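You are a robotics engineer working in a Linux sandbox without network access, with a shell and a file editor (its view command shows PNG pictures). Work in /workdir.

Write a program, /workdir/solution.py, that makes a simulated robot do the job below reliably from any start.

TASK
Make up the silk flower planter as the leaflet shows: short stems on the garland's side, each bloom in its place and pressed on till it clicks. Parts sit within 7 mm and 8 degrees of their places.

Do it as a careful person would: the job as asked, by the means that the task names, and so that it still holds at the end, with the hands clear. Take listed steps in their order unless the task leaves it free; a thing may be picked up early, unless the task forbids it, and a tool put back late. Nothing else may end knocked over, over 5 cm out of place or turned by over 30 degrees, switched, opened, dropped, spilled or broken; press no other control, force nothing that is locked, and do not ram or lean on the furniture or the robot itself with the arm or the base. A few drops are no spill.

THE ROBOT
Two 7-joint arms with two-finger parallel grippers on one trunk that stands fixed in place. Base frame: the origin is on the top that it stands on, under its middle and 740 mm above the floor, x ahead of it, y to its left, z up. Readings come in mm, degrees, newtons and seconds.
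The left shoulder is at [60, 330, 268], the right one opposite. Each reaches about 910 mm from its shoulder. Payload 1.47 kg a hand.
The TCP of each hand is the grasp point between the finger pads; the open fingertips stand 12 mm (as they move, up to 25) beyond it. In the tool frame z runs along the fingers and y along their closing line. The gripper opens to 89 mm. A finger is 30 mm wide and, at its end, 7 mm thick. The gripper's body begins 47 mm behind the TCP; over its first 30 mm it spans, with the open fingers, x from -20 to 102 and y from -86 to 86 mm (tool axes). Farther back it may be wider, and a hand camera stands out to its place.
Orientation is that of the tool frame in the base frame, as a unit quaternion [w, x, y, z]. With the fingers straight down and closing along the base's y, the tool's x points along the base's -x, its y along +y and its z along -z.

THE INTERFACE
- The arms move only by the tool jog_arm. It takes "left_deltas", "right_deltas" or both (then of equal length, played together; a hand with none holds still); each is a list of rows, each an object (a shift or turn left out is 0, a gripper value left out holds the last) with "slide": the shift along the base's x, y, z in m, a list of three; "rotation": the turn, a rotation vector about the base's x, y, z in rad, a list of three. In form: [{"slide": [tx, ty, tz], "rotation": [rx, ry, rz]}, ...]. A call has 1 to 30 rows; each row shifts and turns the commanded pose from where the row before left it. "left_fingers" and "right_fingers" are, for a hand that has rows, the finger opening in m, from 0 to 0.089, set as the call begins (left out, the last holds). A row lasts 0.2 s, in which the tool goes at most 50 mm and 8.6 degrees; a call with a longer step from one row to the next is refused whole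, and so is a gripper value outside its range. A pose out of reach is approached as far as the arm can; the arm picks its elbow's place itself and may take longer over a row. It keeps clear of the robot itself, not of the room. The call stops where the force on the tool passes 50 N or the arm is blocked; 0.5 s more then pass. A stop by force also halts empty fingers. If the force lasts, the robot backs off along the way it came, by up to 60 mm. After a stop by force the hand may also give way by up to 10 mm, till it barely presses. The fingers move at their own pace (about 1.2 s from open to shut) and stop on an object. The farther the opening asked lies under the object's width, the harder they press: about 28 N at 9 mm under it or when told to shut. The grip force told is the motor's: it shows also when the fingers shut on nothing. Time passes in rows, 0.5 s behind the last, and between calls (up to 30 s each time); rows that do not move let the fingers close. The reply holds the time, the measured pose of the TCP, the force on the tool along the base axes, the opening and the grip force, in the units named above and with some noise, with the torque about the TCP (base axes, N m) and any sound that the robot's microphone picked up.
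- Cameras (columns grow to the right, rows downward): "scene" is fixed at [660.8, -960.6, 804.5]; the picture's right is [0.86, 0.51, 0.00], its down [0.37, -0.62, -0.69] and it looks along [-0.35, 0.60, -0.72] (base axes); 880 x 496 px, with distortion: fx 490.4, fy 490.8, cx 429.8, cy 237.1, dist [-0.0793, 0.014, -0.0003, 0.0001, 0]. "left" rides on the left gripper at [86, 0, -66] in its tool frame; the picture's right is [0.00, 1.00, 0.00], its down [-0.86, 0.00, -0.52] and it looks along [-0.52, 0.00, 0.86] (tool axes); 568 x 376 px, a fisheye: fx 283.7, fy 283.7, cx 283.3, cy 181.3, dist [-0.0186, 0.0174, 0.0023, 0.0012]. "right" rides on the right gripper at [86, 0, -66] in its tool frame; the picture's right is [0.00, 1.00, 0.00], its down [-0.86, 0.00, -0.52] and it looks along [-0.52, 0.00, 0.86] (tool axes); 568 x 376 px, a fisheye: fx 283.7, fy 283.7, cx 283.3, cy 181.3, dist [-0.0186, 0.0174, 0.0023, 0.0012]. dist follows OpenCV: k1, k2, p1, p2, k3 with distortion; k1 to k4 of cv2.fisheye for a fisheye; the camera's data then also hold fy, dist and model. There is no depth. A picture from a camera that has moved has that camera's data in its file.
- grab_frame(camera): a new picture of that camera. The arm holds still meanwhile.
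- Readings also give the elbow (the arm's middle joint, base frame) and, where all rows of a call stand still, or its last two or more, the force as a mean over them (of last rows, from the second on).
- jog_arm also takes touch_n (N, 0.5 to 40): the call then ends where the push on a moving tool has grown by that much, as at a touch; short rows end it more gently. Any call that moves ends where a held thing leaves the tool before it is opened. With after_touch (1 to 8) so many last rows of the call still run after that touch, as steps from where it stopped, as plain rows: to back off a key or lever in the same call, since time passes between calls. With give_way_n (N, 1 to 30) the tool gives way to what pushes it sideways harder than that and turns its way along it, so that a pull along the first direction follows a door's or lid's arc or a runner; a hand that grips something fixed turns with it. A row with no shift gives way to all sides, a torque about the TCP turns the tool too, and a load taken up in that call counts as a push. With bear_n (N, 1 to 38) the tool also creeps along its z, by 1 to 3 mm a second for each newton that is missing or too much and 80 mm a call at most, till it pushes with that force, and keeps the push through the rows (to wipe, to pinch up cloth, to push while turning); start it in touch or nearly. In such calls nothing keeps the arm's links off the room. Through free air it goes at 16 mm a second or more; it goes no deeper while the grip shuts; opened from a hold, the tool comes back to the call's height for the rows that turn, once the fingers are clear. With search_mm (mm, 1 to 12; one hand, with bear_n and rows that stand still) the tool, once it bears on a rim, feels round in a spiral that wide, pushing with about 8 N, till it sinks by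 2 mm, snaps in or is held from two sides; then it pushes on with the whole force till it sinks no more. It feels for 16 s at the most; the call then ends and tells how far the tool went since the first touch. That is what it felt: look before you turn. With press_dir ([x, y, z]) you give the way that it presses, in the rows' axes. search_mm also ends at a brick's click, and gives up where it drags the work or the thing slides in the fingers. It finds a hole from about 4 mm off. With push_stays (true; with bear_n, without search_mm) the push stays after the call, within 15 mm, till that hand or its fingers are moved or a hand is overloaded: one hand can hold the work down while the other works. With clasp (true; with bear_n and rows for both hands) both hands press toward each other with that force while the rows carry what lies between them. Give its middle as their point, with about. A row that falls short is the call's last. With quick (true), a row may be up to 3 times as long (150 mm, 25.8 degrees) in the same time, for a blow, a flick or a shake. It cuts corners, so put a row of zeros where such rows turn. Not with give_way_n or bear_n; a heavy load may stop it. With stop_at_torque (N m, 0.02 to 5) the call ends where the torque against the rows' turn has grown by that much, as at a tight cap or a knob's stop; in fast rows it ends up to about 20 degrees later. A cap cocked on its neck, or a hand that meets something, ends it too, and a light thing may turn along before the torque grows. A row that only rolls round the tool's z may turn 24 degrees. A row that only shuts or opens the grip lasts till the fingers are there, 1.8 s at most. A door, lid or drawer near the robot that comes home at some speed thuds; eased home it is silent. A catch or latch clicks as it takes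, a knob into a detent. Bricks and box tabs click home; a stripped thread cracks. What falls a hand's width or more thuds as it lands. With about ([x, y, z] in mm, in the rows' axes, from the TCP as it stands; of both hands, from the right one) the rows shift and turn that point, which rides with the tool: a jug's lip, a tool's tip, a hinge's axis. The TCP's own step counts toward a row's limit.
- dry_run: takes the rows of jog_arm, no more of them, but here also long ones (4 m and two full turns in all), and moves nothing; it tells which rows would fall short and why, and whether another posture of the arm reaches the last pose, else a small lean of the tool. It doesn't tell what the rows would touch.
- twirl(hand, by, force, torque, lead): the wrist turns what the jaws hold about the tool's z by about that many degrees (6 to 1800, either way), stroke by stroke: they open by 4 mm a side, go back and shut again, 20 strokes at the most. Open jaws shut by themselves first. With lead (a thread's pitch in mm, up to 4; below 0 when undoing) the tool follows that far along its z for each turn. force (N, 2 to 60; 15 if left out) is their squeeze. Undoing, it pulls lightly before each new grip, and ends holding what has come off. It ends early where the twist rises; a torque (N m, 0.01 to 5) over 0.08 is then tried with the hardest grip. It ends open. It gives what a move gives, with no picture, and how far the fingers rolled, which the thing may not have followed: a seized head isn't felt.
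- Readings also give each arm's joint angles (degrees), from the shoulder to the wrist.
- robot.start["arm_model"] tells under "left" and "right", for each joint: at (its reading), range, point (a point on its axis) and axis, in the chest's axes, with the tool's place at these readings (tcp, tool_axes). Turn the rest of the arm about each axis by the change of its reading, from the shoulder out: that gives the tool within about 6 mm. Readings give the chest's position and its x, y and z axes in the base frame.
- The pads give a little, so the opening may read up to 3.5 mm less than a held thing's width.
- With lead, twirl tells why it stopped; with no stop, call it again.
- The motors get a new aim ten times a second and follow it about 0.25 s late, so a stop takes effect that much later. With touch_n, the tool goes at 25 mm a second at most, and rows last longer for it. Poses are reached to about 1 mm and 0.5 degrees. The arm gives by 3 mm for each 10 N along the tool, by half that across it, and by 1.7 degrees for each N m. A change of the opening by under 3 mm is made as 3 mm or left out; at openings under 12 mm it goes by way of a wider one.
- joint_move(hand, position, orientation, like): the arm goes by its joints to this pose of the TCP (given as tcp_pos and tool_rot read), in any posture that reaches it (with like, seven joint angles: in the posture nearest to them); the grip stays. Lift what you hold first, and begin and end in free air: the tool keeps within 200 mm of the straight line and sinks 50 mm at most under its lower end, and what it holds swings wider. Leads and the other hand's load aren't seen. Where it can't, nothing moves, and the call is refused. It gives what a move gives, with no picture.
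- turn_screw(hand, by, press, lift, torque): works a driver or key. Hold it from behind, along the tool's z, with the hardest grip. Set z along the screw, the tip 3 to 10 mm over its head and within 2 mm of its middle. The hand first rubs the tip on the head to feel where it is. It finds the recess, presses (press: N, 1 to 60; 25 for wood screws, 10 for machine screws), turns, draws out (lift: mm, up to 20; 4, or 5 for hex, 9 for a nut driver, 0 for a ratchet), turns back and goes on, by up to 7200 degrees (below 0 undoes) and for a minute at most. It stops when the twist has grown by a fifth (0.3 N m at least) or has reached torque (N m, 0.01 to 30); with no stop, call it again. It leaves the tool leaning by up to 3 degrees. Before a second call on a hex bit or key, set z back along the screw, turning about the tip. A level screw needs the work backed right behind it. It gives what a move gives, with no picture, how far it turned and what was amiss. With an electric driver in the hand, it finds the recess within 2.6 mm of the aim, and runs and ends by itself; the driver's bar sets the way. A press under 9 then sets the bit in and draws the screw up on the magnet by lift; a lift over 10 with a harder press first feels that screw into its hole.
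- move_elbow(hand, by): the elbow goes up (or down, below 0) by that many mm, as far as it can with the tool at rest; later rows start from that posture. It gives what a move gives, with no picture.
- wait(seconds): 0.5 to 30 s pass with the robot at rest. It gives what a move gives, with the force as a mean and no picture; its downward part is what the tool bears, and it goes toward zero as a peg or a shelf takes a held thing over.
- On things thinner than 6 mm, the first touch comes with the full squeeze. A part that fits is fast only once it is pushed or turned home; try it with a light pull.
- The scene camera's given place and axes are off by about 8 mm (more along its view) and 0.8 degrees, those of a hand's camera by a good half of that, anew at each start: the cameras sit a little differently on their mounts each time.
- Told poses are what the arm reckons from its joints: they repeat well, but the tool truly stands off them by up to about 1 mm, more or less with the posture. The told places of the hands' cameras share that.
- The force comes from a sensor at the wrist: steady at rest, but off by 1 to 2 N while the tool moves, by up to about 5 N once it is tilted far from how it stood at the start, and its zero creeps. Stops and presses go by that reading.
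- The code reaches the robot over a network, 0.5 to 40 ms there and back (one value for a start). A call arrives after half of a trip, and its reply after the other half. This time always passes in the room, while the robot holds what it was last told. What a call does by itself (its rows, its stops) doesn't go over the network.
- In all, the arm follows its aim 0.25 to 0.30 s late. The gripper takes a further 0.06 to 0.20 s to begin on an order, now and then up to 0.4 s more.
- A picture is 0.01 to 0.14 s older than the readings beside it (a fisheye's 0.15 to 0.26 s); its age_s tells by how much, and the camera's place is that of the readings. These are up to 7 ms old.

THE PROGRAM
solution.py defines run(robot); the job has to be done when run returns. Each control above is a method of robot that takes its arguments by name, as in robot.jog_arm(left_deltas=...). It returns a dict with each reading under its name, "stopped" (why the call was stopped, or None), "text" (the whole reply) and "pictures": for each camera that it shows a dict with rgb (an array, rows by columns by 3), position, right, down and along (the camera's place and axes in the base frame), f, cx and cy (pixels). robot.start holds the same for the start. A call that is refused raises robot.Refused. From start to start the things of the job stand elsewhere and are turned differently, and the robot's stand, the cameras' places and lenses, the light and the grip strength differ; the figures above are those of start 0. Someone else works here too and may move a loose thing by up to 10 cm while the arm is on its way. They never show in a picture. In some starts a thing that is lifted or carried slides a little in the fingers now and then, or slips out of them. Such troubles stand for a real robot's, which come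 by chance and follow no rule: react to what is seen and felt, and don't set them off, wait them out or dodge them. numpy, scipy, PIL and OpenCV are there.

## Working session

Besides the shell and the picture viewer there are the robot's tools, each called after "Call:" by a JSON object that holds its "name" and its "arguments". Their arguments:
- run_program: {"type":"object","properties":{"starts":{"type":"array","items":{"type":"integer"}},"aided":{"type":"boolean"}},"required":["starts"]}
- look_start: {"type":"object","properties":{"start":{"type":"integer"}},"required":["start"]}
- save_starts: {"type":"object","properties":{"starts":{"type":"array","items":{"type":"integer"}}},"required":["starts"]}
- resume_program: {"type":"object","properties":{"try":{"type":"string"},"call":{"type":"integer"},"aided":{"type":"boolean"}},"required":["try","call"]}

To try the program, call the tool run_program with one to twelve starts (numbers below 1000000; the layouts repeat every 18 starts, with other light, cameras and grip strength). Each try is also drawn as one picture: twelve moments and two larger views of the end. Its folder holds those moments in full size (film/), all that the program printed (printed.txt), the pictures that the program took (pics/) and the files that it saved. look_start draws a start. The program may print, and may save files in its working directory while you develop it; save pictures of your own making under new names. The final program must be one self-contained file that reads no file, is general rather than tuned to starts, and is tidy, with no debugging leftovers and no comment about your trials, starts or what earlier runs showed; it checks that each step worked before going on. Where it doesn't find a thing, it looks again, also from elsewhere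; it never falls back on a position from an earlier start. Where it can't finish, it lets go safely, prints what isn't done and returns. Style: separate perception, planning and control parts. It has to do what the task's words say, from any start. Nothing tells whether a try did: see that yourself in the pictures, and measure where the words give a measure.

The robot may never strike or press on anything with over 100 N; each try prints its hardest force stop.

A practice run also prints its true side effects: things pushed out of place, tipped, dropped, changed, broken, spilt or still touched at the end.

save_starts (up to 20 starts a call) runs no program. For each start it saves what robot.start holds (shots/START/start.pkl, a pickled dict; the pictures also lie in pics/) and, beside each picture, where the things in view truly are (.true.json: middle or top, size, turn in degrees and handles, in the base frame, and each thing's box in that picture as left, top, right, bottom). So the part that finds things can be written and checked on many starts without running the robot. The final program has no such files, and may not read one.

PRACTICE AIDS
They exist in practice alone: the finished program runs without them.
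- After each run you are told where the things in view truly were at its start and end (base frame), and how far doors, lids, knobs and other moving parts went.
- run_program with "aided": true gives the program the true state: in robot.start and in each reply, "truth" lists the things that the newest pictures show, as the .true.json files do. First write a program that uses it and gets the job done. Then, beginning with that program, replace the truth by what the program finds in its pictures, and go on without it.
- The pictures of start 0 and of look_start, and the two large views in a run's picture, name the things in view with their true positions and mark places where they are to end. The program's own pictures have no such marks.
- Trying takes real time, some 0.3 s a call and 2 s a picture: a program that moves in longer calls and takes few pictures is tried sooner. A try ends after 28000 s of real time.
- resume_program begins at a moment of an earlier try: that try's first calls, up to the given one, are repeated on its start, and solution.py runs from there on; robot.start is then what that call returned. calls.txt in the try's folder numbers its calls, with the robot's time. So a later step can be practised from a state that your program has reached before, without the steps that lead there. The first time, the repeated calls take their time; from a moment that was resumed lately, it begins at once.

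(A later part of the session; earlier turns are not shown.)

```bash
                return detour
        if plan:
            return plan
        for thing in things:
            neighbours = [part for part in self.scene.loose if part is not thing and norm(part.middle - thing.middle) < 190]
            for part in sorted(neighbours, key=lambda part: cdist(part.probes(), thing.probes()).min()):
                detour = not covering(part, self.scene.loose) and self.aside(part)
                if detour:
                    return detour
        raise Trouble(f"no way is found to bring {name(place)} to its place")


'''
s=s.replace('''    put: Visit

    @property''','''    put: Visit
    mounting: bool

    @property''').replace("Transfer(space.arm.hand, hold, thing, place, pick, put)","Transfer(space.arm.hand, hold, thing, place, pick, put, mounting)")
s=s.replace("return SIZES[\"planter\"][2] - PLANTER_FLOOR if thing.pose.p[2] > 4 else 15.0","return SIZES[\"planter\"][2] - PLANTER_FLOOR if thing.seated else 15.0")
open(p,'w').write(s)
p='/workdir/src/m_world.py'; s=open(p).read()
s=s.replace('''    def tool_gap(self, p, R):''','''    def among(self, room):
        return Space(self.arm, self.tool_spheres, room, self.robot)

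    def tool_gap(self, p, R):''')
open(p,'w').write(s)

p='/workdir/src/r_rig.py'; s=open(p).read()
s=s.replace('''        return View(picture, self.cameras[camera], np.vstack(spheres))
''','''        view = bare = View(picture, self.cameras[camera], np.vstack(spheres), self.pose(camera) if camera in HANDS else None)
        if self.loads.get(camera):
            view = bare.without(self.loads[camera].placed(bare.tool).spheres() + [0, 0, 0, 2])
        view.bare = bare
        return view
''')
a=s.index('    def jog(self')
s=s[:a]+'''    def jog(self, hand, rows, **options):
        self.state = self.robot.jog_arm(**{hand + "_deltas": rows}, **options)
        return self.state["stopped"]

    def feel(self, hand, goal, touch, creep=0.0):
        """Go in a straight line, slowly over the last mm, till something pushes back. Returns how far the goal still is."""
        start = self.pose(hand)
        distance, angle = start.gap(goal)
        slow = np.linspace(min(creep, distance), 0, int(min(creep, distance) / 1.5) + 2 if creep else 1)
        brisk = np.linspace(distance, slow[0], int(max((distance - slow[0]) / 20, angle / 6)) + 2)
        shares = -np.diff(np.concatenate([brisk, slow[1:]])) / max(distance, 1e-6)
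        turns = np.where(np.arange(len(shares)) < len(brisk) - 1, 1 / (len(brisk) - 1), 0)
        spin = Rotation.from_matrix(goal.R @ start.R.T).as_rotvec()
        rows = [{"slide": (share * (goal.p - start.p) / 1000).tolist(), "rotation": (part * spin).tolist()}
                for share, part in zip(shares, turns)]
        stopped = self.jog(hand, rows, touch_n=touch)
        if stopped and "as was asked" not in stopped:
            raise Trouble(f"the {hand} arm was stopped: {stopped}")
        return (goal.p - self.pose(hand).p) @ unit(goal.p - start.p)

    def glide(self, hand, goal, touch=8.0):
        """Go in a straight line through what should be free air."""
        self.feel(hand, goal, touch)
        distance, angle = self.pose(hand).gap(goal)
        if distance > 4 or angle > 3:
            raise Trouble(f"the {hand} hand came to a stop {distance:.0f} mm from its aim")

    def shift(self, hand, by):
        """A plain short move, which may press on something."""
        stopped = self.jog(hand, [{"slide": (np.asarray(by) / 1000).tolist()}])
        if stopped:
            raise Trouble(f"the {hand} arm was stopped: {stopped}")

    def fingers(self, hand, opening):
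        self.jog(hand, [{"slide": [0, 0, 0]}], **{hand + "_fingers": opening / 1000})
        return self.opening(hand)


'''
open(p,'w').write(s)
EOF
cat > src/s_job.py <<'EOF'
WIDTHS = {"holder": (52, 59), "long": (3.5, 11), "short": (3.5, 11), **dict.fromkeys(BLOOMS, (34, 49))}
SAFE_HEIGHT = 325.0
HEXAGONS = np.vstack([np.zeros(3), heading(np.array([0, 180, 60, 240, 120, 300])),
                      1.73 * heading(np.array([30, 210, 330, 150, 90, 270])), 2 * heading(np.array([0, 180]))])


class Job:
    """The leaflet's steps. One hand works while the other waits; after any trouble the table is looked over anew."""
    MOST_TROUBLES, MOST_MOVES = 14, 45

    def __init__(self, robot):
        self.rig = Rig(robot)
        self.scene = self.hand = self.hold = None
        self.surveyed, self.calibrated, self.way_back = False, set(), []

    # ---- The whole job

    def run(self):
        troubles = 0
        for _ in range(self.MOST_MOVES):
            try:
                if not self.surveyed:
                    self.recover()
                    self.survey()
                if self.scene.open_steps():
                    self.advance()
                else:
                    self.check_result()
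                    break
            except (Trouble, self.rig.robot.Refused) as trouble:
                print(f"Trouble: {trouble}.")
                self.surveyed, troubles = False, troubles + 1
                if troubles > self.MOST_TROUBLES:
                    break
        self.finish()

    def advance(self):
        """Do the next thing that the leaflet asks for, or prepare it."""
        scene, step = self.scene, self.scene.open_steps()[0]
        if scene.seated and not scene.garland_known:
            return self.find_garland()
        shoulder = self.rig.arms[self.nearest_hand()].shoulder
        hole = max(step, key=lambda hole: norm(scene.place(hole, step[hole]).middle - shoulder))
        plan = self.pick(self.planner().next_move(step[hole], scene.place(hole, step[hole])))
        if not plan.mounting:
            self.set_down([plan.place])
        elif step[hole] == "holder":
            self.seat_holder(plan)
        elif step[hole] in STEM_LENGTH:
            self.plant_stem(plan, hole)
        else:
            self.press_bloom(plan, hole)

    def check_result(self):
        """Look the finished planter over from both ends of its front."""
        self.use(self.nearest_hand())
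        middle = self.scene.holder.pose.out((0, 0, 150))
        views = self.inspect(middle, 270, 45, bearing(self.scene.holder.pose.R[:, 1]))
        for key in self.scene.mounted:
            if presence(self.scene.standing(*key), views, self.scene.walls()) < 0:
                raise Trouble(f"{name(self.scene.mounted[key])} is not at hole {key[0]}")

    def finish(self):
        try:
            self.recover()
            if self.scene and self.hand:
                self.park(self.hand)
        except (Trouble, self.rig.robot.Refused) as trouble:
            print(f"The hand stays where it is: {trouble}.")
        steps = self.scene.open_steps() if self.scene else STEPS
        print("Not done: " + ", ".join(kind for step in steps for kind in step.values()) if steps else "The planter is made up.")

    def recover(self):
        """Draw back into free air and set down what is still held."""
        rig, hand = self.rig, self.hand
        if hand is None:
            return
        if rig.loads[hand] and not self.holding():
            rig.loads[hand] = None
        while self.way_back:
            rig.feel(hand, self.way_back.pop(), 15.0)
        if rig.loads[hand]:
            held = rig.loads[hand].placed(rig.pose(hand))
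            self.set_down(resting_places(self.scene, held, rig.arms[hand].shoulder))

    # ---- Arms

    def room(self):
        known = self.scene.room() if self.surveyed or self.rig.loads[self.hand] else [self.scene.table.wall()]
        unknown = [] if self.surveyed else [Unexplored(self.scene.table, [arm.shoulder for arm in self.rig.arms.values()])]
        return known + [TABLE_TOP] + ([] if self.rig.loads[self.hand] else unknown)

    def space(self):
        return self.rig.space(self.hand, self.room())

    def nearest_hand(self):
        table = self.scene.table
        work = self.scene.crates["planter"].middle if "planter" in self.scene.crates else table.frame.out([*(table.low + table.high) / 2, 0])
        return min(HANDS, key=lambda hand: norm(self.rig.arms[hand].shoulder - work))

    def planner(self):
        """A planner that counts on the working arm making way for the other."""
        rig, stations = self.rig, {}
        for hand in (self.nearest_hand(), other(self.nearest_hand())):
            rest = rig.solids(other(hand))[:None if hand == self.hand else 1]
            stations[hand] = Space(rig.arms[hand], hand_spheres(50), [], CAMERA_POLE + rest), rig.joints(hand)
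        return Planner(self.scene, stations)

    def park(self, hand):
        table, space = self.scene.table, self.rig.space(hand, self.room())
        middle = table.frame.into(self.rig.arms[self.nearest_hand()].shoulder)[0]
        work = Box(table.frame, (middle - 420, table.low[1] + 140, 0), (middle + 420, table.high[1] - 150, 600))
        self.rig.travel(space, parking(space, self.rig.joints(hand), work))

    def use(self, hand):
        if hand != self.hand:
            self.hand = hand
            self.park(other(hand))

    def holding(self):
        low, high = WIDTHS[self.rig.loads[self.hand].kind]
        return low < self.rig.opening(self.hand) < high and self.rig.state[self.hand + "_grip_force"] > 5

    # ---- Looking

    def inspect(self, target, distance, slant, yaw, sides=(-1, 1), near=None):
        """Close pictures of a point from either side of a yaw, in postures like the one given."""
        rig, views = self.rig, []
        for side in sides:
            space = self.space()
            poses, costs = viewpoints(target, distance, slant, yaw, side, [view.pose.p for view in views])
            found = best_posture(space, rig.joints(self.hand) if near is None else near, poses, costs)
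            if found:
                rig.travel(space, found[1])
                views.append(rig.photo(self.hand))
        if not views:
            raise Trouble("no free place is found to look from")
        return views

    def survey(self):
        """Look the table over from above, with more pictures and with the other hand as long as something is missing."""
        rig = self.rig
        overview = rig.photo("scene")
        if self.scene is None:
            feet = [Turned(level(arm.shoulder), UP, [(0, 75), (300, 75)]) for arm in rig.arms.values()]
            self.scene = Scene(find_table(overview), CAMERA_POLE + feet)
        scene = self.scene
        for hand in HANDS:
            self.rise(hand)
        coverage, views = Coverage(spots_to_survey(overview, scene.table, [arm.shoulder for arm in rig.arms.values()])), []
        near = self.nearest_hand()
        for hand, most in ((near, 9), (other(near), 4), (near, 6), (other(near), 5)):
            self.use(hand)
            views += self.sweep(coverage, most)
            if hand not in self.calibrated:
                views += self.calibrate(views)
            scene.take_stock([view for view in views if any(view.camera is rig.cameras[known] for known in self.calibrated)])
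            if not scene.unseen():
                break
            coverage.wanted += 1
        needed = ["holder", "planter"] + [kind for step in scene.open_steps()[:1] for kind in step.values()]
        if any(kind not in [thing.kind for thing in [*scene.crates.values(), *scene.loose]] for kind in needed):
            raise Trouble("not found: " + ", ".join(scene.unseen()))
        self.surveyed = True

    def rise(self, hand):
        """Bring a hand up over whatever may stand on the table."""
        rig = self.rig
        space = rig.space(hand, (self.scene.room() if self.scene.crates else [self.scene.table.wall()]) + [TABLE_TOP])
        pose = rig.pose(hand)
        lack = SAFE_HEIGHT - 12 - (pose.out(space.tool_spheres[:, :3])[:, 2] - space.tool_spheres[:, 3]).min()
        if lack > 0 and lack < 60 and follow(space, rig.joints(hand), [pose.shifted(lack * UP)]) is not None:
            rig.glide(hand, pose.shifted(lack * UP))
        elif lack > 0:
            poses = [looking(level(pose.p) + shift + 440 * UP, 0, 25, yaw) for yaw in range(0, 360, 45) for shift in 90 * HEXAGONS[:7]]
            found = best_posture(space, rig.joints(hand), poses)
            if found:
                rig.travel(space, found[1])

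    def sweep(self, coverage, most):
        rig, hand = self.rig, self.hand
        rig.fingers(hand, WIDE_OPEN)
        views = [rig.photo(hand)]
        coverage.add(views[0])
        for _ in range(most):
            posture = coverage.next_posture(self.space(), rig.joints(hand), views[0])
            if posture is None:
                break
            rig.travel(self.space(), posture)
            views.append(rig.photo(hand))
            coverage.add(views[-1])
        return views

    def calibrate(self, views):
        """Learn how the hand's camera sits from pictures of the holder's holes; returns the pictures taken for it."""
        camera = self.rig.cameras[self.hand]
        for view in views:
            view.renew()
        floor = PLANTER_FLOOR if self.scene.seated else 0.0
        holder = self.scene.holder if self.surveyed else find_crate("holder", views, self.scene.table, floor=floor, least=0.5)
        if holder is None:
            return []
        top, yaw = holder.pose.out((0, 0, SIZES["holder"][2])), bearing(holder.pose.R[:, 1])
        close = [view for turned in (0, 120, 240) for view in self.inspect(top, 210 if self.surveyed else 330, 20, yaw + turned, sides=(0,))]
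        own = [view for view in views if view.camera is camera] + close
        for reach in (18, 5):
            holder, count = fit_holes(holder, own, [camera], reach)
            for view in own:
                view.renew()
        if count >= 8:
            self.calibrated.add(self.hand)
        return close

    def find_garland(self):
        self.use(self.nearest_hand())
        planter, views = self.scene.crates["planter"], []
        shoulder = self.rig.arms[self.hand].shoulder
        for side, along in itertools.product((1, -1), (0, 1)):
            inward = planter.pose.R[:, 1] * np.sign(planter.pose.R[:, 1] @ (planter.middle - shoulder)) * side
            views += self.inspect(planter.middle - 38 * inward, 210, 52, bearing(inward), sides=(along,))
            self.scene.confirm(views[-1:], planter.middle)
            self.scene.turn_to_garland(views)
            if self.scene.garland_known:
                return
        raise Trouble("the garland is not seen on either side")

    # ---- Picking

    def pick(self, plan):
        """Look closely at the thing, plan anew, and take it up. Returns the plan that is followed."""
        rig, scene, hand = self.rig, self.scene, plan.hand
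        self.use(hand)
        self.refine_camera()
        views = self.inspect(plan.thing.middle, 200, self.slant_for(plan.thing), yaw_of(plan.pick.goal), near=plan.pick.posture)
        scene.confirm(views, plan.thing.middle)
        thing = scene.restudy(plan.thing, views)
        plan = self.planner().transfer(hand, thing, plan.place, plan.mounting)
        if plan is None:
            raise Trouble(f"{name(thing)} lies otherwise than it seemed")
        self.hold, visit = plan.hold, plan.pick
        rig.fingers(hand, self.hold.opening)
        rig.travel(self.space(), visit.posture)
        view = rig.photo(hand)
        scene.confirm([view], thing.middle)
        self.way_back = [visit.aside]
        self.grip(visit.goal, thing)
        rig.loads[hand] = thing.placed(rig.pose(hand).inverse())
        scene.remove(thing)
        self.way_back = [visit.aloft, visit.above]
        self.withdraw()
        if not self.holding():
            raise Trouble(f"{name(thing)} did not come along")
        return plan

    def refine_camera(self):
        pass

    @staticmethod
    def slant_for(thing):
        return 20 if thing.kind == "holder" else 55 if thing.kind in BLOOMS or thing.lean < 45 else 28

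    def grip(self, goal, thing):
        rig, hand = self.rig, self.hand
        short = rig.feel(hand, goal, 5.0, creep=8)
        if short > 3.5 or rig.pose(hand).gap(goal)[0] > 4.5:
            raise Trouble(f"the fingers came to a stop {short:.0f} mm short of {name(thing)}")
        if rig.state["stopped"]:
            rig.shift(hand, 1.5 * UP)
        low, high = WIDTHS[thing.kind]
        width = rig.fingers(hand, self.hold.squeeze)
        if not low < width < high or rig.state[hand + "_grip_force"] < 5:
            rig.fingers(hand, self.hold.opening)
            raise Trouble(f"the fingers closed to {width:.0f} mm on {name(thing)}")

    def withdraw(self):
        while self.way_back:
            self.rig.glide(self.hand, self.way_back.pop(), touch=12.0)

    # ---- Putting

    def check_load(self, view):
        """Take in how the load lies in the fingers now."""
        rig, hand = self.rig, self.hand
        load = self.holding() and study_load(rig.loads[hand], view)
        if not load:
            raise Trouble(f"{name(rig.loads[hand])} is not seen in the hand")
        rig.loads[hand] = load
        self.hold = replace(self.hold, load=load)

    def bring(self, places):
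        """Carry the load to just above the first of the places that the arm can reach.

        Returns that place, the visit, and a picture from there."""
        rig, hand = self.rig, self.hand
        for place in places:
            space = self.space()
            visit = best_visit(space, rig.joints(hand), put_visits(self.scene.room(), self.hold, place), picking=False)
            if visit:
                rig.travel(space, visit.posture)
                self.way_back = [visit.aloft]
                rig.glide(hand, visit.above)
                view = rig.photo(hand)
                self.check_load(view)
                self.scene.confirm([view], place.middle)
                return place, visit, view
        raise Trouble(f"{name(rig.loads[hand])} can't be brought to its place as it is held")

    def aim(self, visit, place):
        """The tool pose, like the visit's, at which the load as it lies now is let go at the place."""
        held = self.rig.loads[self.hand].placed(visit.goal)
        goal = held.motion_to(drop_point(self.hold, place)) * visit.goal
        distance, angle = goal.gap(visit.goal)
        if distance > 14 or angle > 10:
            raise Trouble(f"{name(place)} has shifted in the hand")
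        return goal

    def let_go(self, visit):
        rig, hand = self.rig, self.hand
        rig.fingers(hand, self.hold.opening)
        rig.loads[hand] = None
        self.way_back = [rig.pose(hand).shifted(visit.aside.p - visit.goal.p)]
        self.withdraw()

    def probe(self, goal, depth, spacing, touch, leeway):
        """Lower the load toward the goal, which is so deep past a rim. Where it meets the rim, try beside.

        It counts as in once no more than the leeway is left to go."""
        rig, hand = self.rig, self.hand
        frame = turn(UP, yaw_of(goal))
        for offset in spacing * HEXAGONS @ frame.T:
            aim = goal.shifted(offset)
            rig.glide(hand, aim.shifted((depth + 4) * UP))
            if rig.feel(hand, aim, touch, creep=min(depth + 4, 14) if depth < 15 else 0, slow_start=9) < leeway:
                return
            rig.feel(hand, Pose(level(rig.pose(hand).p) + level(UP) + (aim.p[2] + depth + 4) * UP, aim.R), 20.0)
        raise Trouble(f"{name(rig.loads[hand])} does not go in")

    def seat_holder(self, plan):
        scene, planter = self.scene, self.scene.crates["planter"]
        views = self.inspect(planter.middle + 26 * UP, 250, 25, yaw_of(plan.put.goal), near=plan.put.posture)
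        scene.confirm(views, planter.middle)
        self.check_load(views[-1])
        scene.add(fit_rim(planter, views))
        place, visit, _ = self.bring([scene.place(None, "holder")])
        self.probe(self.aim(visit, place).shifted(-1.5 * UP), sunk(place) + 1.5, 2.5, 5.0, 5.0)
        scene.add(place)
        self.let_go(visit)

    def plant_stem(self, plan, hole):
        scene, kind = self.scene, plan.thing.kind
        top = scene.holder.pose.out(HOLES[hole])
        views = self.inspect(top, 200, 28, yaw_of(plan.put.goal), near=plan.put.posture)
        scene.confirm(views, top)
        self.check_load(views[-1])
        scene.restudy_holder(views)
        place, visit, view = self.bring([scene.place(hole, kind)])
        depth = sunk(drop_point(self.hold, place))
        self.probe(self.aim(visit, place), depth, 3.5, 3.5, max(depth - 14, 3))
        scene.mount(hole, place)
        self.let_go(visit)
        self.check_stem(hole, visit)

    def check_stem(self, hole, visit):
        """Make sure that a stem has sunk to the bottom of its hole."""
        scene, kind = self.scene, stem_for(hole)
        place = scene.place(hole, kind)
        views = self.inspect(place.at(place.length - 45), 190, 60, yaw_of(visit.goal))
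        stem, share, _ = best_stem(place.middle, UP, views, scene.walls(), [kind])
        if share < 0.25 or norm(stem.tip - place.tip) > 6:
            del scene.mounted[hole, kind]
            raise Trouble(f"{name(place)} does not stand at the bottom of hole {hole}")
        scene.mount(hole, stem)

    def press_bloom(self, plan, hole):
        rig, scene, hand, kind = self.rig, self.scene, self.hand, plan.thing.kind
        tip = scene.standing(hole, stem_for(hole)).tip
        views = self.inspect(tip - 15 * UP, 170, 58, yaw_of(plan.put.goal), near=plan.put.posture)
        scene.confirm(views, tip)
        self.check_load(views[-1])
        scene.restudy_stem(hole, views)
        _, visit, view = self.bring([scene.place(hole, kind)])
        scene.restudy_stem(hole, views + [view] * 3)
        place = scene.place(hole, kind)
        goal = self.aim(visit, place)
        self.probe(goal, sunk(place), 2.5, 3.0, 5.5)
        self.press(goal)
        scene.mount(hole, place)
        self.let_go(visit)

    def press(self, goal):
        """Push the bloom down bit by bit till it clicks."""
        rig, hand = self.rig, self.hand
        while not rig.heard("snap"):
            if rig.state[hand + "_force"][2] > 38 or rig.pose(hand).p[2] < goal.p[2] - 9:
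                raise Trouble(f"{name(rig.loads[hand])} does not click")
            rig.shift(hand, -1.2 * UP)

    def set_down(self, places):
        """Put the load on the table."""
        rig, hand = self.rig, self.hand
        place, visit, _ = self.bring(places)
        rig.feel(hand, self.aim(visit, place).shifted(-1.0 * UP), 3.5, creep=10)
        self.scene.add(place)
        self.let_go(visit)


def yaw_of(tool):
    """The way that the hand's camera faces, seen from above."""
    return bearing(tool.R[:, 1]) - 90


def run(robot):
    Job(robot).run()
EOF
```

```text
(no output)
```

```bash
cd /workdir && ls src tmp && wc -l src/*.py && cat build.sh && cat src/a_head.py src/b_kit.py
```

```text
src:
a_head.py
b_kit.py
c_view.py
d_fit.py
e_find.py
f_scene.py
k_kin.py
l_body.py
m_world.py
n_route.py
o_look.py
p_grasp.py
r_rig.py
s_job.py

tmp:
a.png
b.png
cam.py
col1.py
dev.py
e1.py
e2.py
e2b.py
e2c.py
e2d.py
e2e.py
e2f.py
g.py
kin0.py
lay.py
leaf.py
lib0.py
m0.png
m1.png
m2.png
meas.py
model.py
mont.py
mp.py
o1.txt
o2.txt
ov.py
p1.py
room.py
t1.py
t10.py
t11.py
t2.py
t3.py
t4.py
t5.py
t6.py
t7.py
t8.py
t9.py
tr.py
   121 src/a_head.py
   266 src/b_kit.py
   166 src/c_view.py
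   266 src/d_fit.py
   159 src/e_find.py
   183 src/f_scene.py
    71 src/k_kin.py
    47 src/l_body.py
    93 src/m_world.py
   127 src/n_route.py
    89 src/o_look.py
   307 src/p_grasp.py
   133 src/r_rig.py
   413 src/s_job.py
  2441 total
#!/bin/bash
cd /workdir; cat "$@" > solution.py; python3 -m py_compile solution.py
"""Make up the silk flower planter with a two-armed robot.

Units are mm, degrees and newtons; places are in the base frame unless said otherwise.
The file has four parts: geometry, perception, planning and control.
"""
import copy
import itertools
from collections import Counter
from dataclasses import dataclass, field, replace

import cv2
import numpy as np
from scipy import ndimage, optimize
from scipy.spatial.distance import cdist
from scipy.spatial.transform import Rotation

UP = np.array([0.0, 0.0, 1.0])
HANDS = ("left", "right")
RANDOM = np.random.default_rng(0)


class Trouble(Exception):
    """A step did not work out; the text says what was seen or felt."""


# ======================================================================================
# Geometry
# ======================================================================================

def unit(v):
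    v = np.asarray(v, float)
    return v / np.maximum(np.linalg.norm(v, axis=-1, keepdims=True), 1e-12)


def norm(v):
    return np.linalg.norm(v, axis=-1)


def grid(*axes):
    return np.stack(np.meshgrid(*axes, indexing="ij"), -1).astype(float)


def heading(degrees):
    """The level unit vector at this angle from the base's x."""
    a = np.radians(degrees)
    return np.stack([np.cos(a), np.sin(a), np.zeros_like(a)], -1)


def bearing(v):
    return np.degrees(np.arctan2(v[1], v[0]))


def level(v):
    return np.asarray(v, float) * [1.0, 1.0, 0.0]


def turn(axis, degrees):
    return Rotation.from_rotvec(unit(axis) * np.radians(degrees)).as_matrix()


def angle_between(a, b):
    return np.degrees(np.arccos(np.clip(np.sum(unit(a) * unit(b), -1), -1, 1)))


def turn_between(a, b):
    """The smallest turn that takes direction a to direction b."""
    return turn(np.cross(a, b), angle_between(a, b))


def axes_from(z, x):
    """Right-handed axes (as columns) with this z, and x as near to the given one as can be."""
    z = unit(z)
    x = unit(np.asarray(x, float) - z * np.dot(x, z))
    return np.column_stack([x, np.cross(z, x), z])


class Pose:
    """A rigid placement: origin p and axes R (as columns)."""

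    def __init__(self, p=(0, 0, 0), R=np.eye(3)):
        self.p, self.R = np.array(p, float), np.array(R, float)

    def __mul__(self, other):
        return Pose(self.p + self.R @ other.p, self.R @ other.R)

    def inverse(self):
        return Pose(-self.R.T @ self.p, self.R.T)

    def out(self, points):
        """From this frame to its parent."""
        return np.asarray(points, float) @ self.R.T + self.p

    def into(self, points):
        """From the parent to this frame."""
        return (np.asarray(points, float) - self.p) @ self.R

    def shifted(self, shift):
        return Pose(self.p + shift, self.R)

    def turned(self, R, about):
        return Pose(about + R @ (self.p - about), R @ self.R)

    def gap(self, other):
        """Distance and angle to another pose."""
        angle = Rotation.from_matrix(other.R @ self.R.T).magnitude()
        return norm(other.p - self.p), np.degrees(angle)

    def toward(self, other, share):
        spin = Rotation.from_matrix(other.R @ self.R.T).as_rotvec()
        return Pose(self.p + share * (other.p - self.p),
                    Rotation.from_rotvec(share * spin).as_matrix() @ self.R)

    def nudged(self, six):
        """Shifted (mm) and turned (degrees) by six small numbers in its own axes."""
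        return self * Pose(six[:3], Rotation.from_rotvec(np.radians(six[3:])).as_matrix())


def upright(p, yaw):
    return Pose(p, turn(UP, yaw))


# The kit. Boxes are length, width and height; their frame stands under their middle, x along them.
SIZES = {"planter": (270.0, 76.0, 52.0), "holder": (250.0, 56.0, 62.0), "block": (170.0, 104.0, 36.0),
         "board": (190.0, 125.0, 10.0)}
PLANTER_WALL = 8.0
PLANTER_FLOOR = 8.0
HOLES = np.array([(x, -16.0 * (-1) ** i, SIZES["holder"][2]) for i, x in enumerate(np.linspace(-105, 105, 6))])
HOLE_DEPTH = 45.0
LEAFLET = np.array([420.0, 297.0])
LEAFLET_LEAN = 27.0
STEM_LENGTH = {"long": 179.0, "short": 124.0}
STEM_FOOT = 48.0
PIN = 9.0
BLOOMS = ("red", "white", "yellow", "purple")
BLOOM_HEIGHT = 40.0
BLOOM_WIDTH = 44.0
BLOOM_WAIST = 27.0
SOCKET = [(0, 5.5), (9, 5.5)]
PETALS = [(9.5, 7), (12, 13), (18, 19), (25, 21.5), (33, 21), (39, 14)]

# What the leaflet shows, step by step: the part for each hole. The holder's -y is the garland's side.
STEPS = [{None: "holder"}, {1: "long", 3: "long", 5: "long"}, {0: "short", 2: "short", 4: "short"},
         {1: "red", 3: "white", 5: "red"}, {0: "yellow", 2: "purple", 4: "yellow"}]

# Colour classes, one bit each. A pixel with none shows nothing that can be told.
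TABLE, WHITE, WOOD, OLIVE, GREEN, RED, YELLOW, PURPLE = (1 << bit for bit in range(8))
PALE = WHITE | WOOD
COLOURS = {"planter": PALE, "holder": OLIVE | GREEN, "block": PALE, "board": PALE, "leaflet": 255 ^ TABLE,
           "long": GREEN, "short": GREEN, "red": RED, "white": WHITE, "yellow": YELLOW, "purple": PURPLE}


class Box:
    def __init__(self, pose, low, high):
        low, high = np.array(low, float), np.array(high, float)
        self.pose, self.half = pose * Pose((low + high) / 2), (high - low) / 2
        reach = np.abs(self.pose.R) @ self.half
        self.bounds = self.pose.p - reach, self.pose.p + reach

    @classmethod
    def standing(cls, pose, size):
        return cls(pose, (-size[0] / 2, -size[1] / 2, 0), (size[0] / 2, size[1] / 2, size[2]))

    def corners(self):
        return self.pose.out(self.half * list(itertools.product((-1, 1), repeat=3)))

    def distance(self, points):
        over = np.abs(self.pose.into(points)) - self.half
        return norm(np.maximum(over, 0)) + np.minimum(over.max(-1), 0)

    def crossed(self, eye, points):
        """Where the lines of sight to the points enter the box, as shares of their lengths; infinite if never."""
        start = self.pose.into(eye)
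        run = self.pose.into(points) - start + 1e-9
        a, b = (-self.half - start) / run, (self.half - start) / run
        enter, leave = np.minimum(a, b).max(-1), np.maximum(a, b).min(-1)
        return np.where((enter < leave) & (leave > 0), enter, np.inf)


class Turned:
    """A solid of revolution, given by its radius along its axis."""

    def __init__(self, foot, axis, outline):
        self.foot, self.axis, self.outline = np.array(foot, float), unit(axis), np.array(outline, float)
        ends = self.foot + np.outer(self.outline[[0, -1], 0], self.axis)
        radius = self.outline[:, 1].max()
        self.bounds = ends.min(0) - radius, ends.max(0) + radius

    def corners(self):
        ring = heading(np.arange(0, 360, 15.0)) @ axes_from(self.axis, (0.36, 0.48, 0.8)).T
        return np.vstack([self.foot + along * self.axis + radius * ring for along, radius in self.outline])

    def distance(self, points):
        along = (points - self.foot) @ self.axis
        flat = np.stack([along, norm(points - self.foot - along[:, None] * self.axis)], -1)
        rim = np.vstack([self.outline[0] * [1, 0], self.outline, self.outline[-1] * [1, 0]])
        start, run = rim[:-1], np.diff(rim, axis=0)
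        offset = flat[:, None] - start
        share = np.clip((offset * run).sum(-1) / np.maximum((run * run).sum(-1), 1e-9), 0, 1)
        gap = norm(offset - share[..., None] * run).min(1)
        inside = flat[:, 1] < np.interp(along, *self.outline.T, left=-1, right=-1)
        return np.where(inside, -gap, gap)


class Balls:
    def __init__(self, spheres):
        self.centres, self.radii = spheres[:, :3], spheres[:, 3]
        self.bounds = (self.centres - self.radii[:, None]).min(0), (self.centres + self.radii[:, None]).max(0)

    def distance(self, points):
        return (cdist(points, self.centres) - self.radii).min(1)


FAR = 45.0


def clearance(solids, centres, radii):
    """The gap between each sphere and the nearest solid, FAR at the most."""
    points, reach = centres.reshape(-1, 3), np.broadcast_to(radii, centres.shape[:-1]).ravel()
    gaps = np.full(len(points), FAR)
    low, high = (points - (reach + FAR)[:, None]).T.copy(), (points + (reach + FAR)[:, None]).T.copy()
    for solid in solids:
        near = np.flatnonzero((low[2] < solid.bounds[1][2]) & (high[2] > solid.bounds[0][2]))
        for k in (0, 1):
            near = near[(low[k, near] < solid.bounds[1][k]) & (high[k, near] > solid.bounds[0][k])]
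        if len(near):
            gaps[near] = np.minimum(gaps[near], solid.distance(points[near]) - reach[near])
    return gaps.reshape(centres.shape[:-1])


def beads(*corners, spacing=0.7):
    """Spheres (x, y, z, radius) strung along a line of such spheres."""
    corners = np.array(corners, float)
    strung = [corners[:1]]
    for a, b in zip(corners, corners[1:]):
        count = int(np.ceil(norm(b[:3] - a[:3]) / (spacing * (a[3] + b[3]) / 2)))
        strung.append(np.linspace(a, b, count + 1)[1:])
    return np.vstack(strung)


@dataclass(eq=False)
class Crate:
    """The planter, the holder, a wooden rack, or the leaflet (its frame is under its front edge, y to its back)."""
    kind: str
    pose: Pose

    @property
    def middle(self):
        return self.box.pose.p

    @property
    def seated(self):
        return self.kind == "holder" and abs(self.pose.p[2] - PLANTER_FLOOR) < 4

    @property
    def box(self):
        if self.kind == "leaflet":
            return Box.standing(self.pose * Pose(R=turn((1, 0, 0), -LEAFLET_LEAN)), (LEAFLET[0], 2, LEAFLET[1]))
        return Box.standing(self.pose, SIZES[self.kind])

    def walls(self):
        """What can't be seen through."""
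        if self.kind != "planter":
            return [self.box]
        x, y, z = np.array(SIZES["planter"]) * [0.5, 0.5, 1]
        return [Box(self.pose, low, high) for low, high in (
            ((-x, -y, 0), (x, PLANTER_WALL - y, z)), ((-x, y - PLANTER_WALL, 0), (x, y, z)),
            ((-x, -y, 0), (PLANTER_WALL - x, y, z)), ((x - PLANTER_WALL, -y, 0), (x, y, z)),
            ((-x, -y, 0), (x, y, PLANTER_FLOOR)))]

    def solids(self):
        """What can't be moved through: that takes in the board's pegs and the leaflet's stand."""
        if self.kind == "board":
            return [self.box] + [Turned(self.pose.out((x, y, 0)), UP, [(0, 6), (17, 6), (17.1, 2), (25, 2)])
                                 for x in (-62, 0, 62) for y in (-32, 32)]
        if self.kind == "leaflet":
            return [Box(self.box.pose, -self.box.half - 4, self.box.half + [4, 150, 4])]
        return self.walls()

    def pieces(self):
        """Convex pieces to look for, each with its colours and how exactly it is known."""
        if self.seated:
            x, y, z = np.array(SIZES["holder"]) * [0.5, 0.5, 1]
            return [(Box(self.pose, (-x, -y, SIZES["planter"][2] - PLANTER_FLOOR), (x, y, z)), OLIVE, 0.8)]
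        return [(self.box, COLOURS[self.kind], 0.4)]

    def probes(self):
        """Points that show its colour from all sides."""
        return self.box.pose.out(0.85 * self.box.half * grid((-1, -0.5, 0, 0.5, 1), (-1, 0, 1), (0, 1)).reshape(-1, 3))

    def spheres(self):
        length, width, height = SIZES[self.kind]
        end, side = length / 2 - 12, width / 2 - 12
        return np.vstack([beads((-end, y, z, 16), (end, y, z, 16), spacing=1.4) for y in (-side, side)
                          for z in (13, height - 13)]) @ pad4(self.pose.R).T + [*self.pose.p, 0]

    def placed(self, pose):
        return Crate(self.kind, pose * self.pose)

    def frames(self):
        """Its frame, and the others in which it looks the same."""
        return [self.pose * upright((0, 0, 0), yaw) for yaw in (0, 180)]

    def motion_to(self, other):
        return min(other.frames(), key=lambda frame: frame.gap(self.pose)[1]) * self.pose.inverse()


def pad4(R):
    return np.block([[R, np.zeros((3, 1))], [np.zeros((1, 3)), 1]])


@dataclass(eq=False)
class Part:
    """A stem or a bloom: where its lower end is and which way it points from there."""
    kind: str
    foot: np.ndarray
    axis: np.ndarray

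    @property
    def is_stem(self):
        return self.kind in STEM_LENGTH

    @property
    def length(self):
        return STEM_LENGTH.get(self.kind, BLOOM_HEIGHT)

    @property
    def tip(self):
        return self.at(self.length)

    @property
    def middle(self):
        return self.at(self.length / 2 if self.is_stem else BLOOM_WAIST)

    @property
    def lean(self):
        return angle_between(self.axis, UP)

    def at(self, along):
        return self.foot + np.multiply.outer(along, self.axis)

    def _turned(self, outline):
        return Turned(self.foot, self.axis, outline)

    def leaves(self):
        return self._turned([(self.length - 70, 3), (self.length - 42, 22), (self.length - 39, 22)])

    def solids(self):
        if not self.is_stem:
            return [self._turned(SOCKET + PETALS)]
        end = self.length
        return [self._turned([(0, 4), (STEM_FOOT, 4), (STEM_FOOT + 1, 3), (end - 15, 3), (end - 12, 5), (end - PIN, 5),
                              (end - PIN + 0.1, 2), (end, 2)]), self.leaves()]

    def pieces(self):
        """Convex pieces to look for, each with its colours and how exactly it is known."""
        if not self.is_stem:
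            return [(self._turned(PETALS), COLOURS[self.kind], 1.2), (self._turned(SOCKET), GREEN | OLIVE, 0.4)]
        end = self.length
        outlines = [[(0, 1.5), (2, 3), (5, 3.8), (STEM_FOOT, 3.8)], [(STEM_FOOT, 3), (end - 68, 3)],
                    [(end - 45, 3), (end - 14, 3)], [(end - 14, 3), (end - 11, 5), (end - PIN, 5)],
                    [(end - PIN, 2), (end - 2, 2), (end, 0.8)]]
        return [(self._turned(outline), GREEN, 0.25) for outline in outlines]

    def probes(self):
        """Points that show its colour from all sides."""
        if self.is_stem:
            return self.at(np.linspace(8, self.length - 12, 14))
        return self.middle + 7 * grid(*[(-1, 1)] * 3).reshape(-1, 3)

    def spheres(self):
        if self.is_stem:
            return np.vstack([beads((*self.at(4.0), 4), (*self.at(self.length - 4), 4), spacing=2),
                              [(*self.at(self.length - 48), 20)]])
        return np.array([(*self.at(5.5), 5.5), (*self.at(BLOOM_WAIST), 22)])

    def placed(self, pose):
        return Part(self.kind, pose.out(self.foot), pose.R @ self.axis)

    def frames(self):
        """Frames at its foot, with z along it, all round. The first has a level x."""
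        first = Pose(self.foot, axes_from(self.axis, np.cross(UP, self.axis) + [0, 1e-6, 0]))
        return [first * upright((0, 0, 0), roll) for roll in np.arange(0, 360, 7.5)]

    def motion_to(self, other):
        return Pose(other.foot, turn_between(self.axis, other.axis)) * Pose(-self.foot)
```

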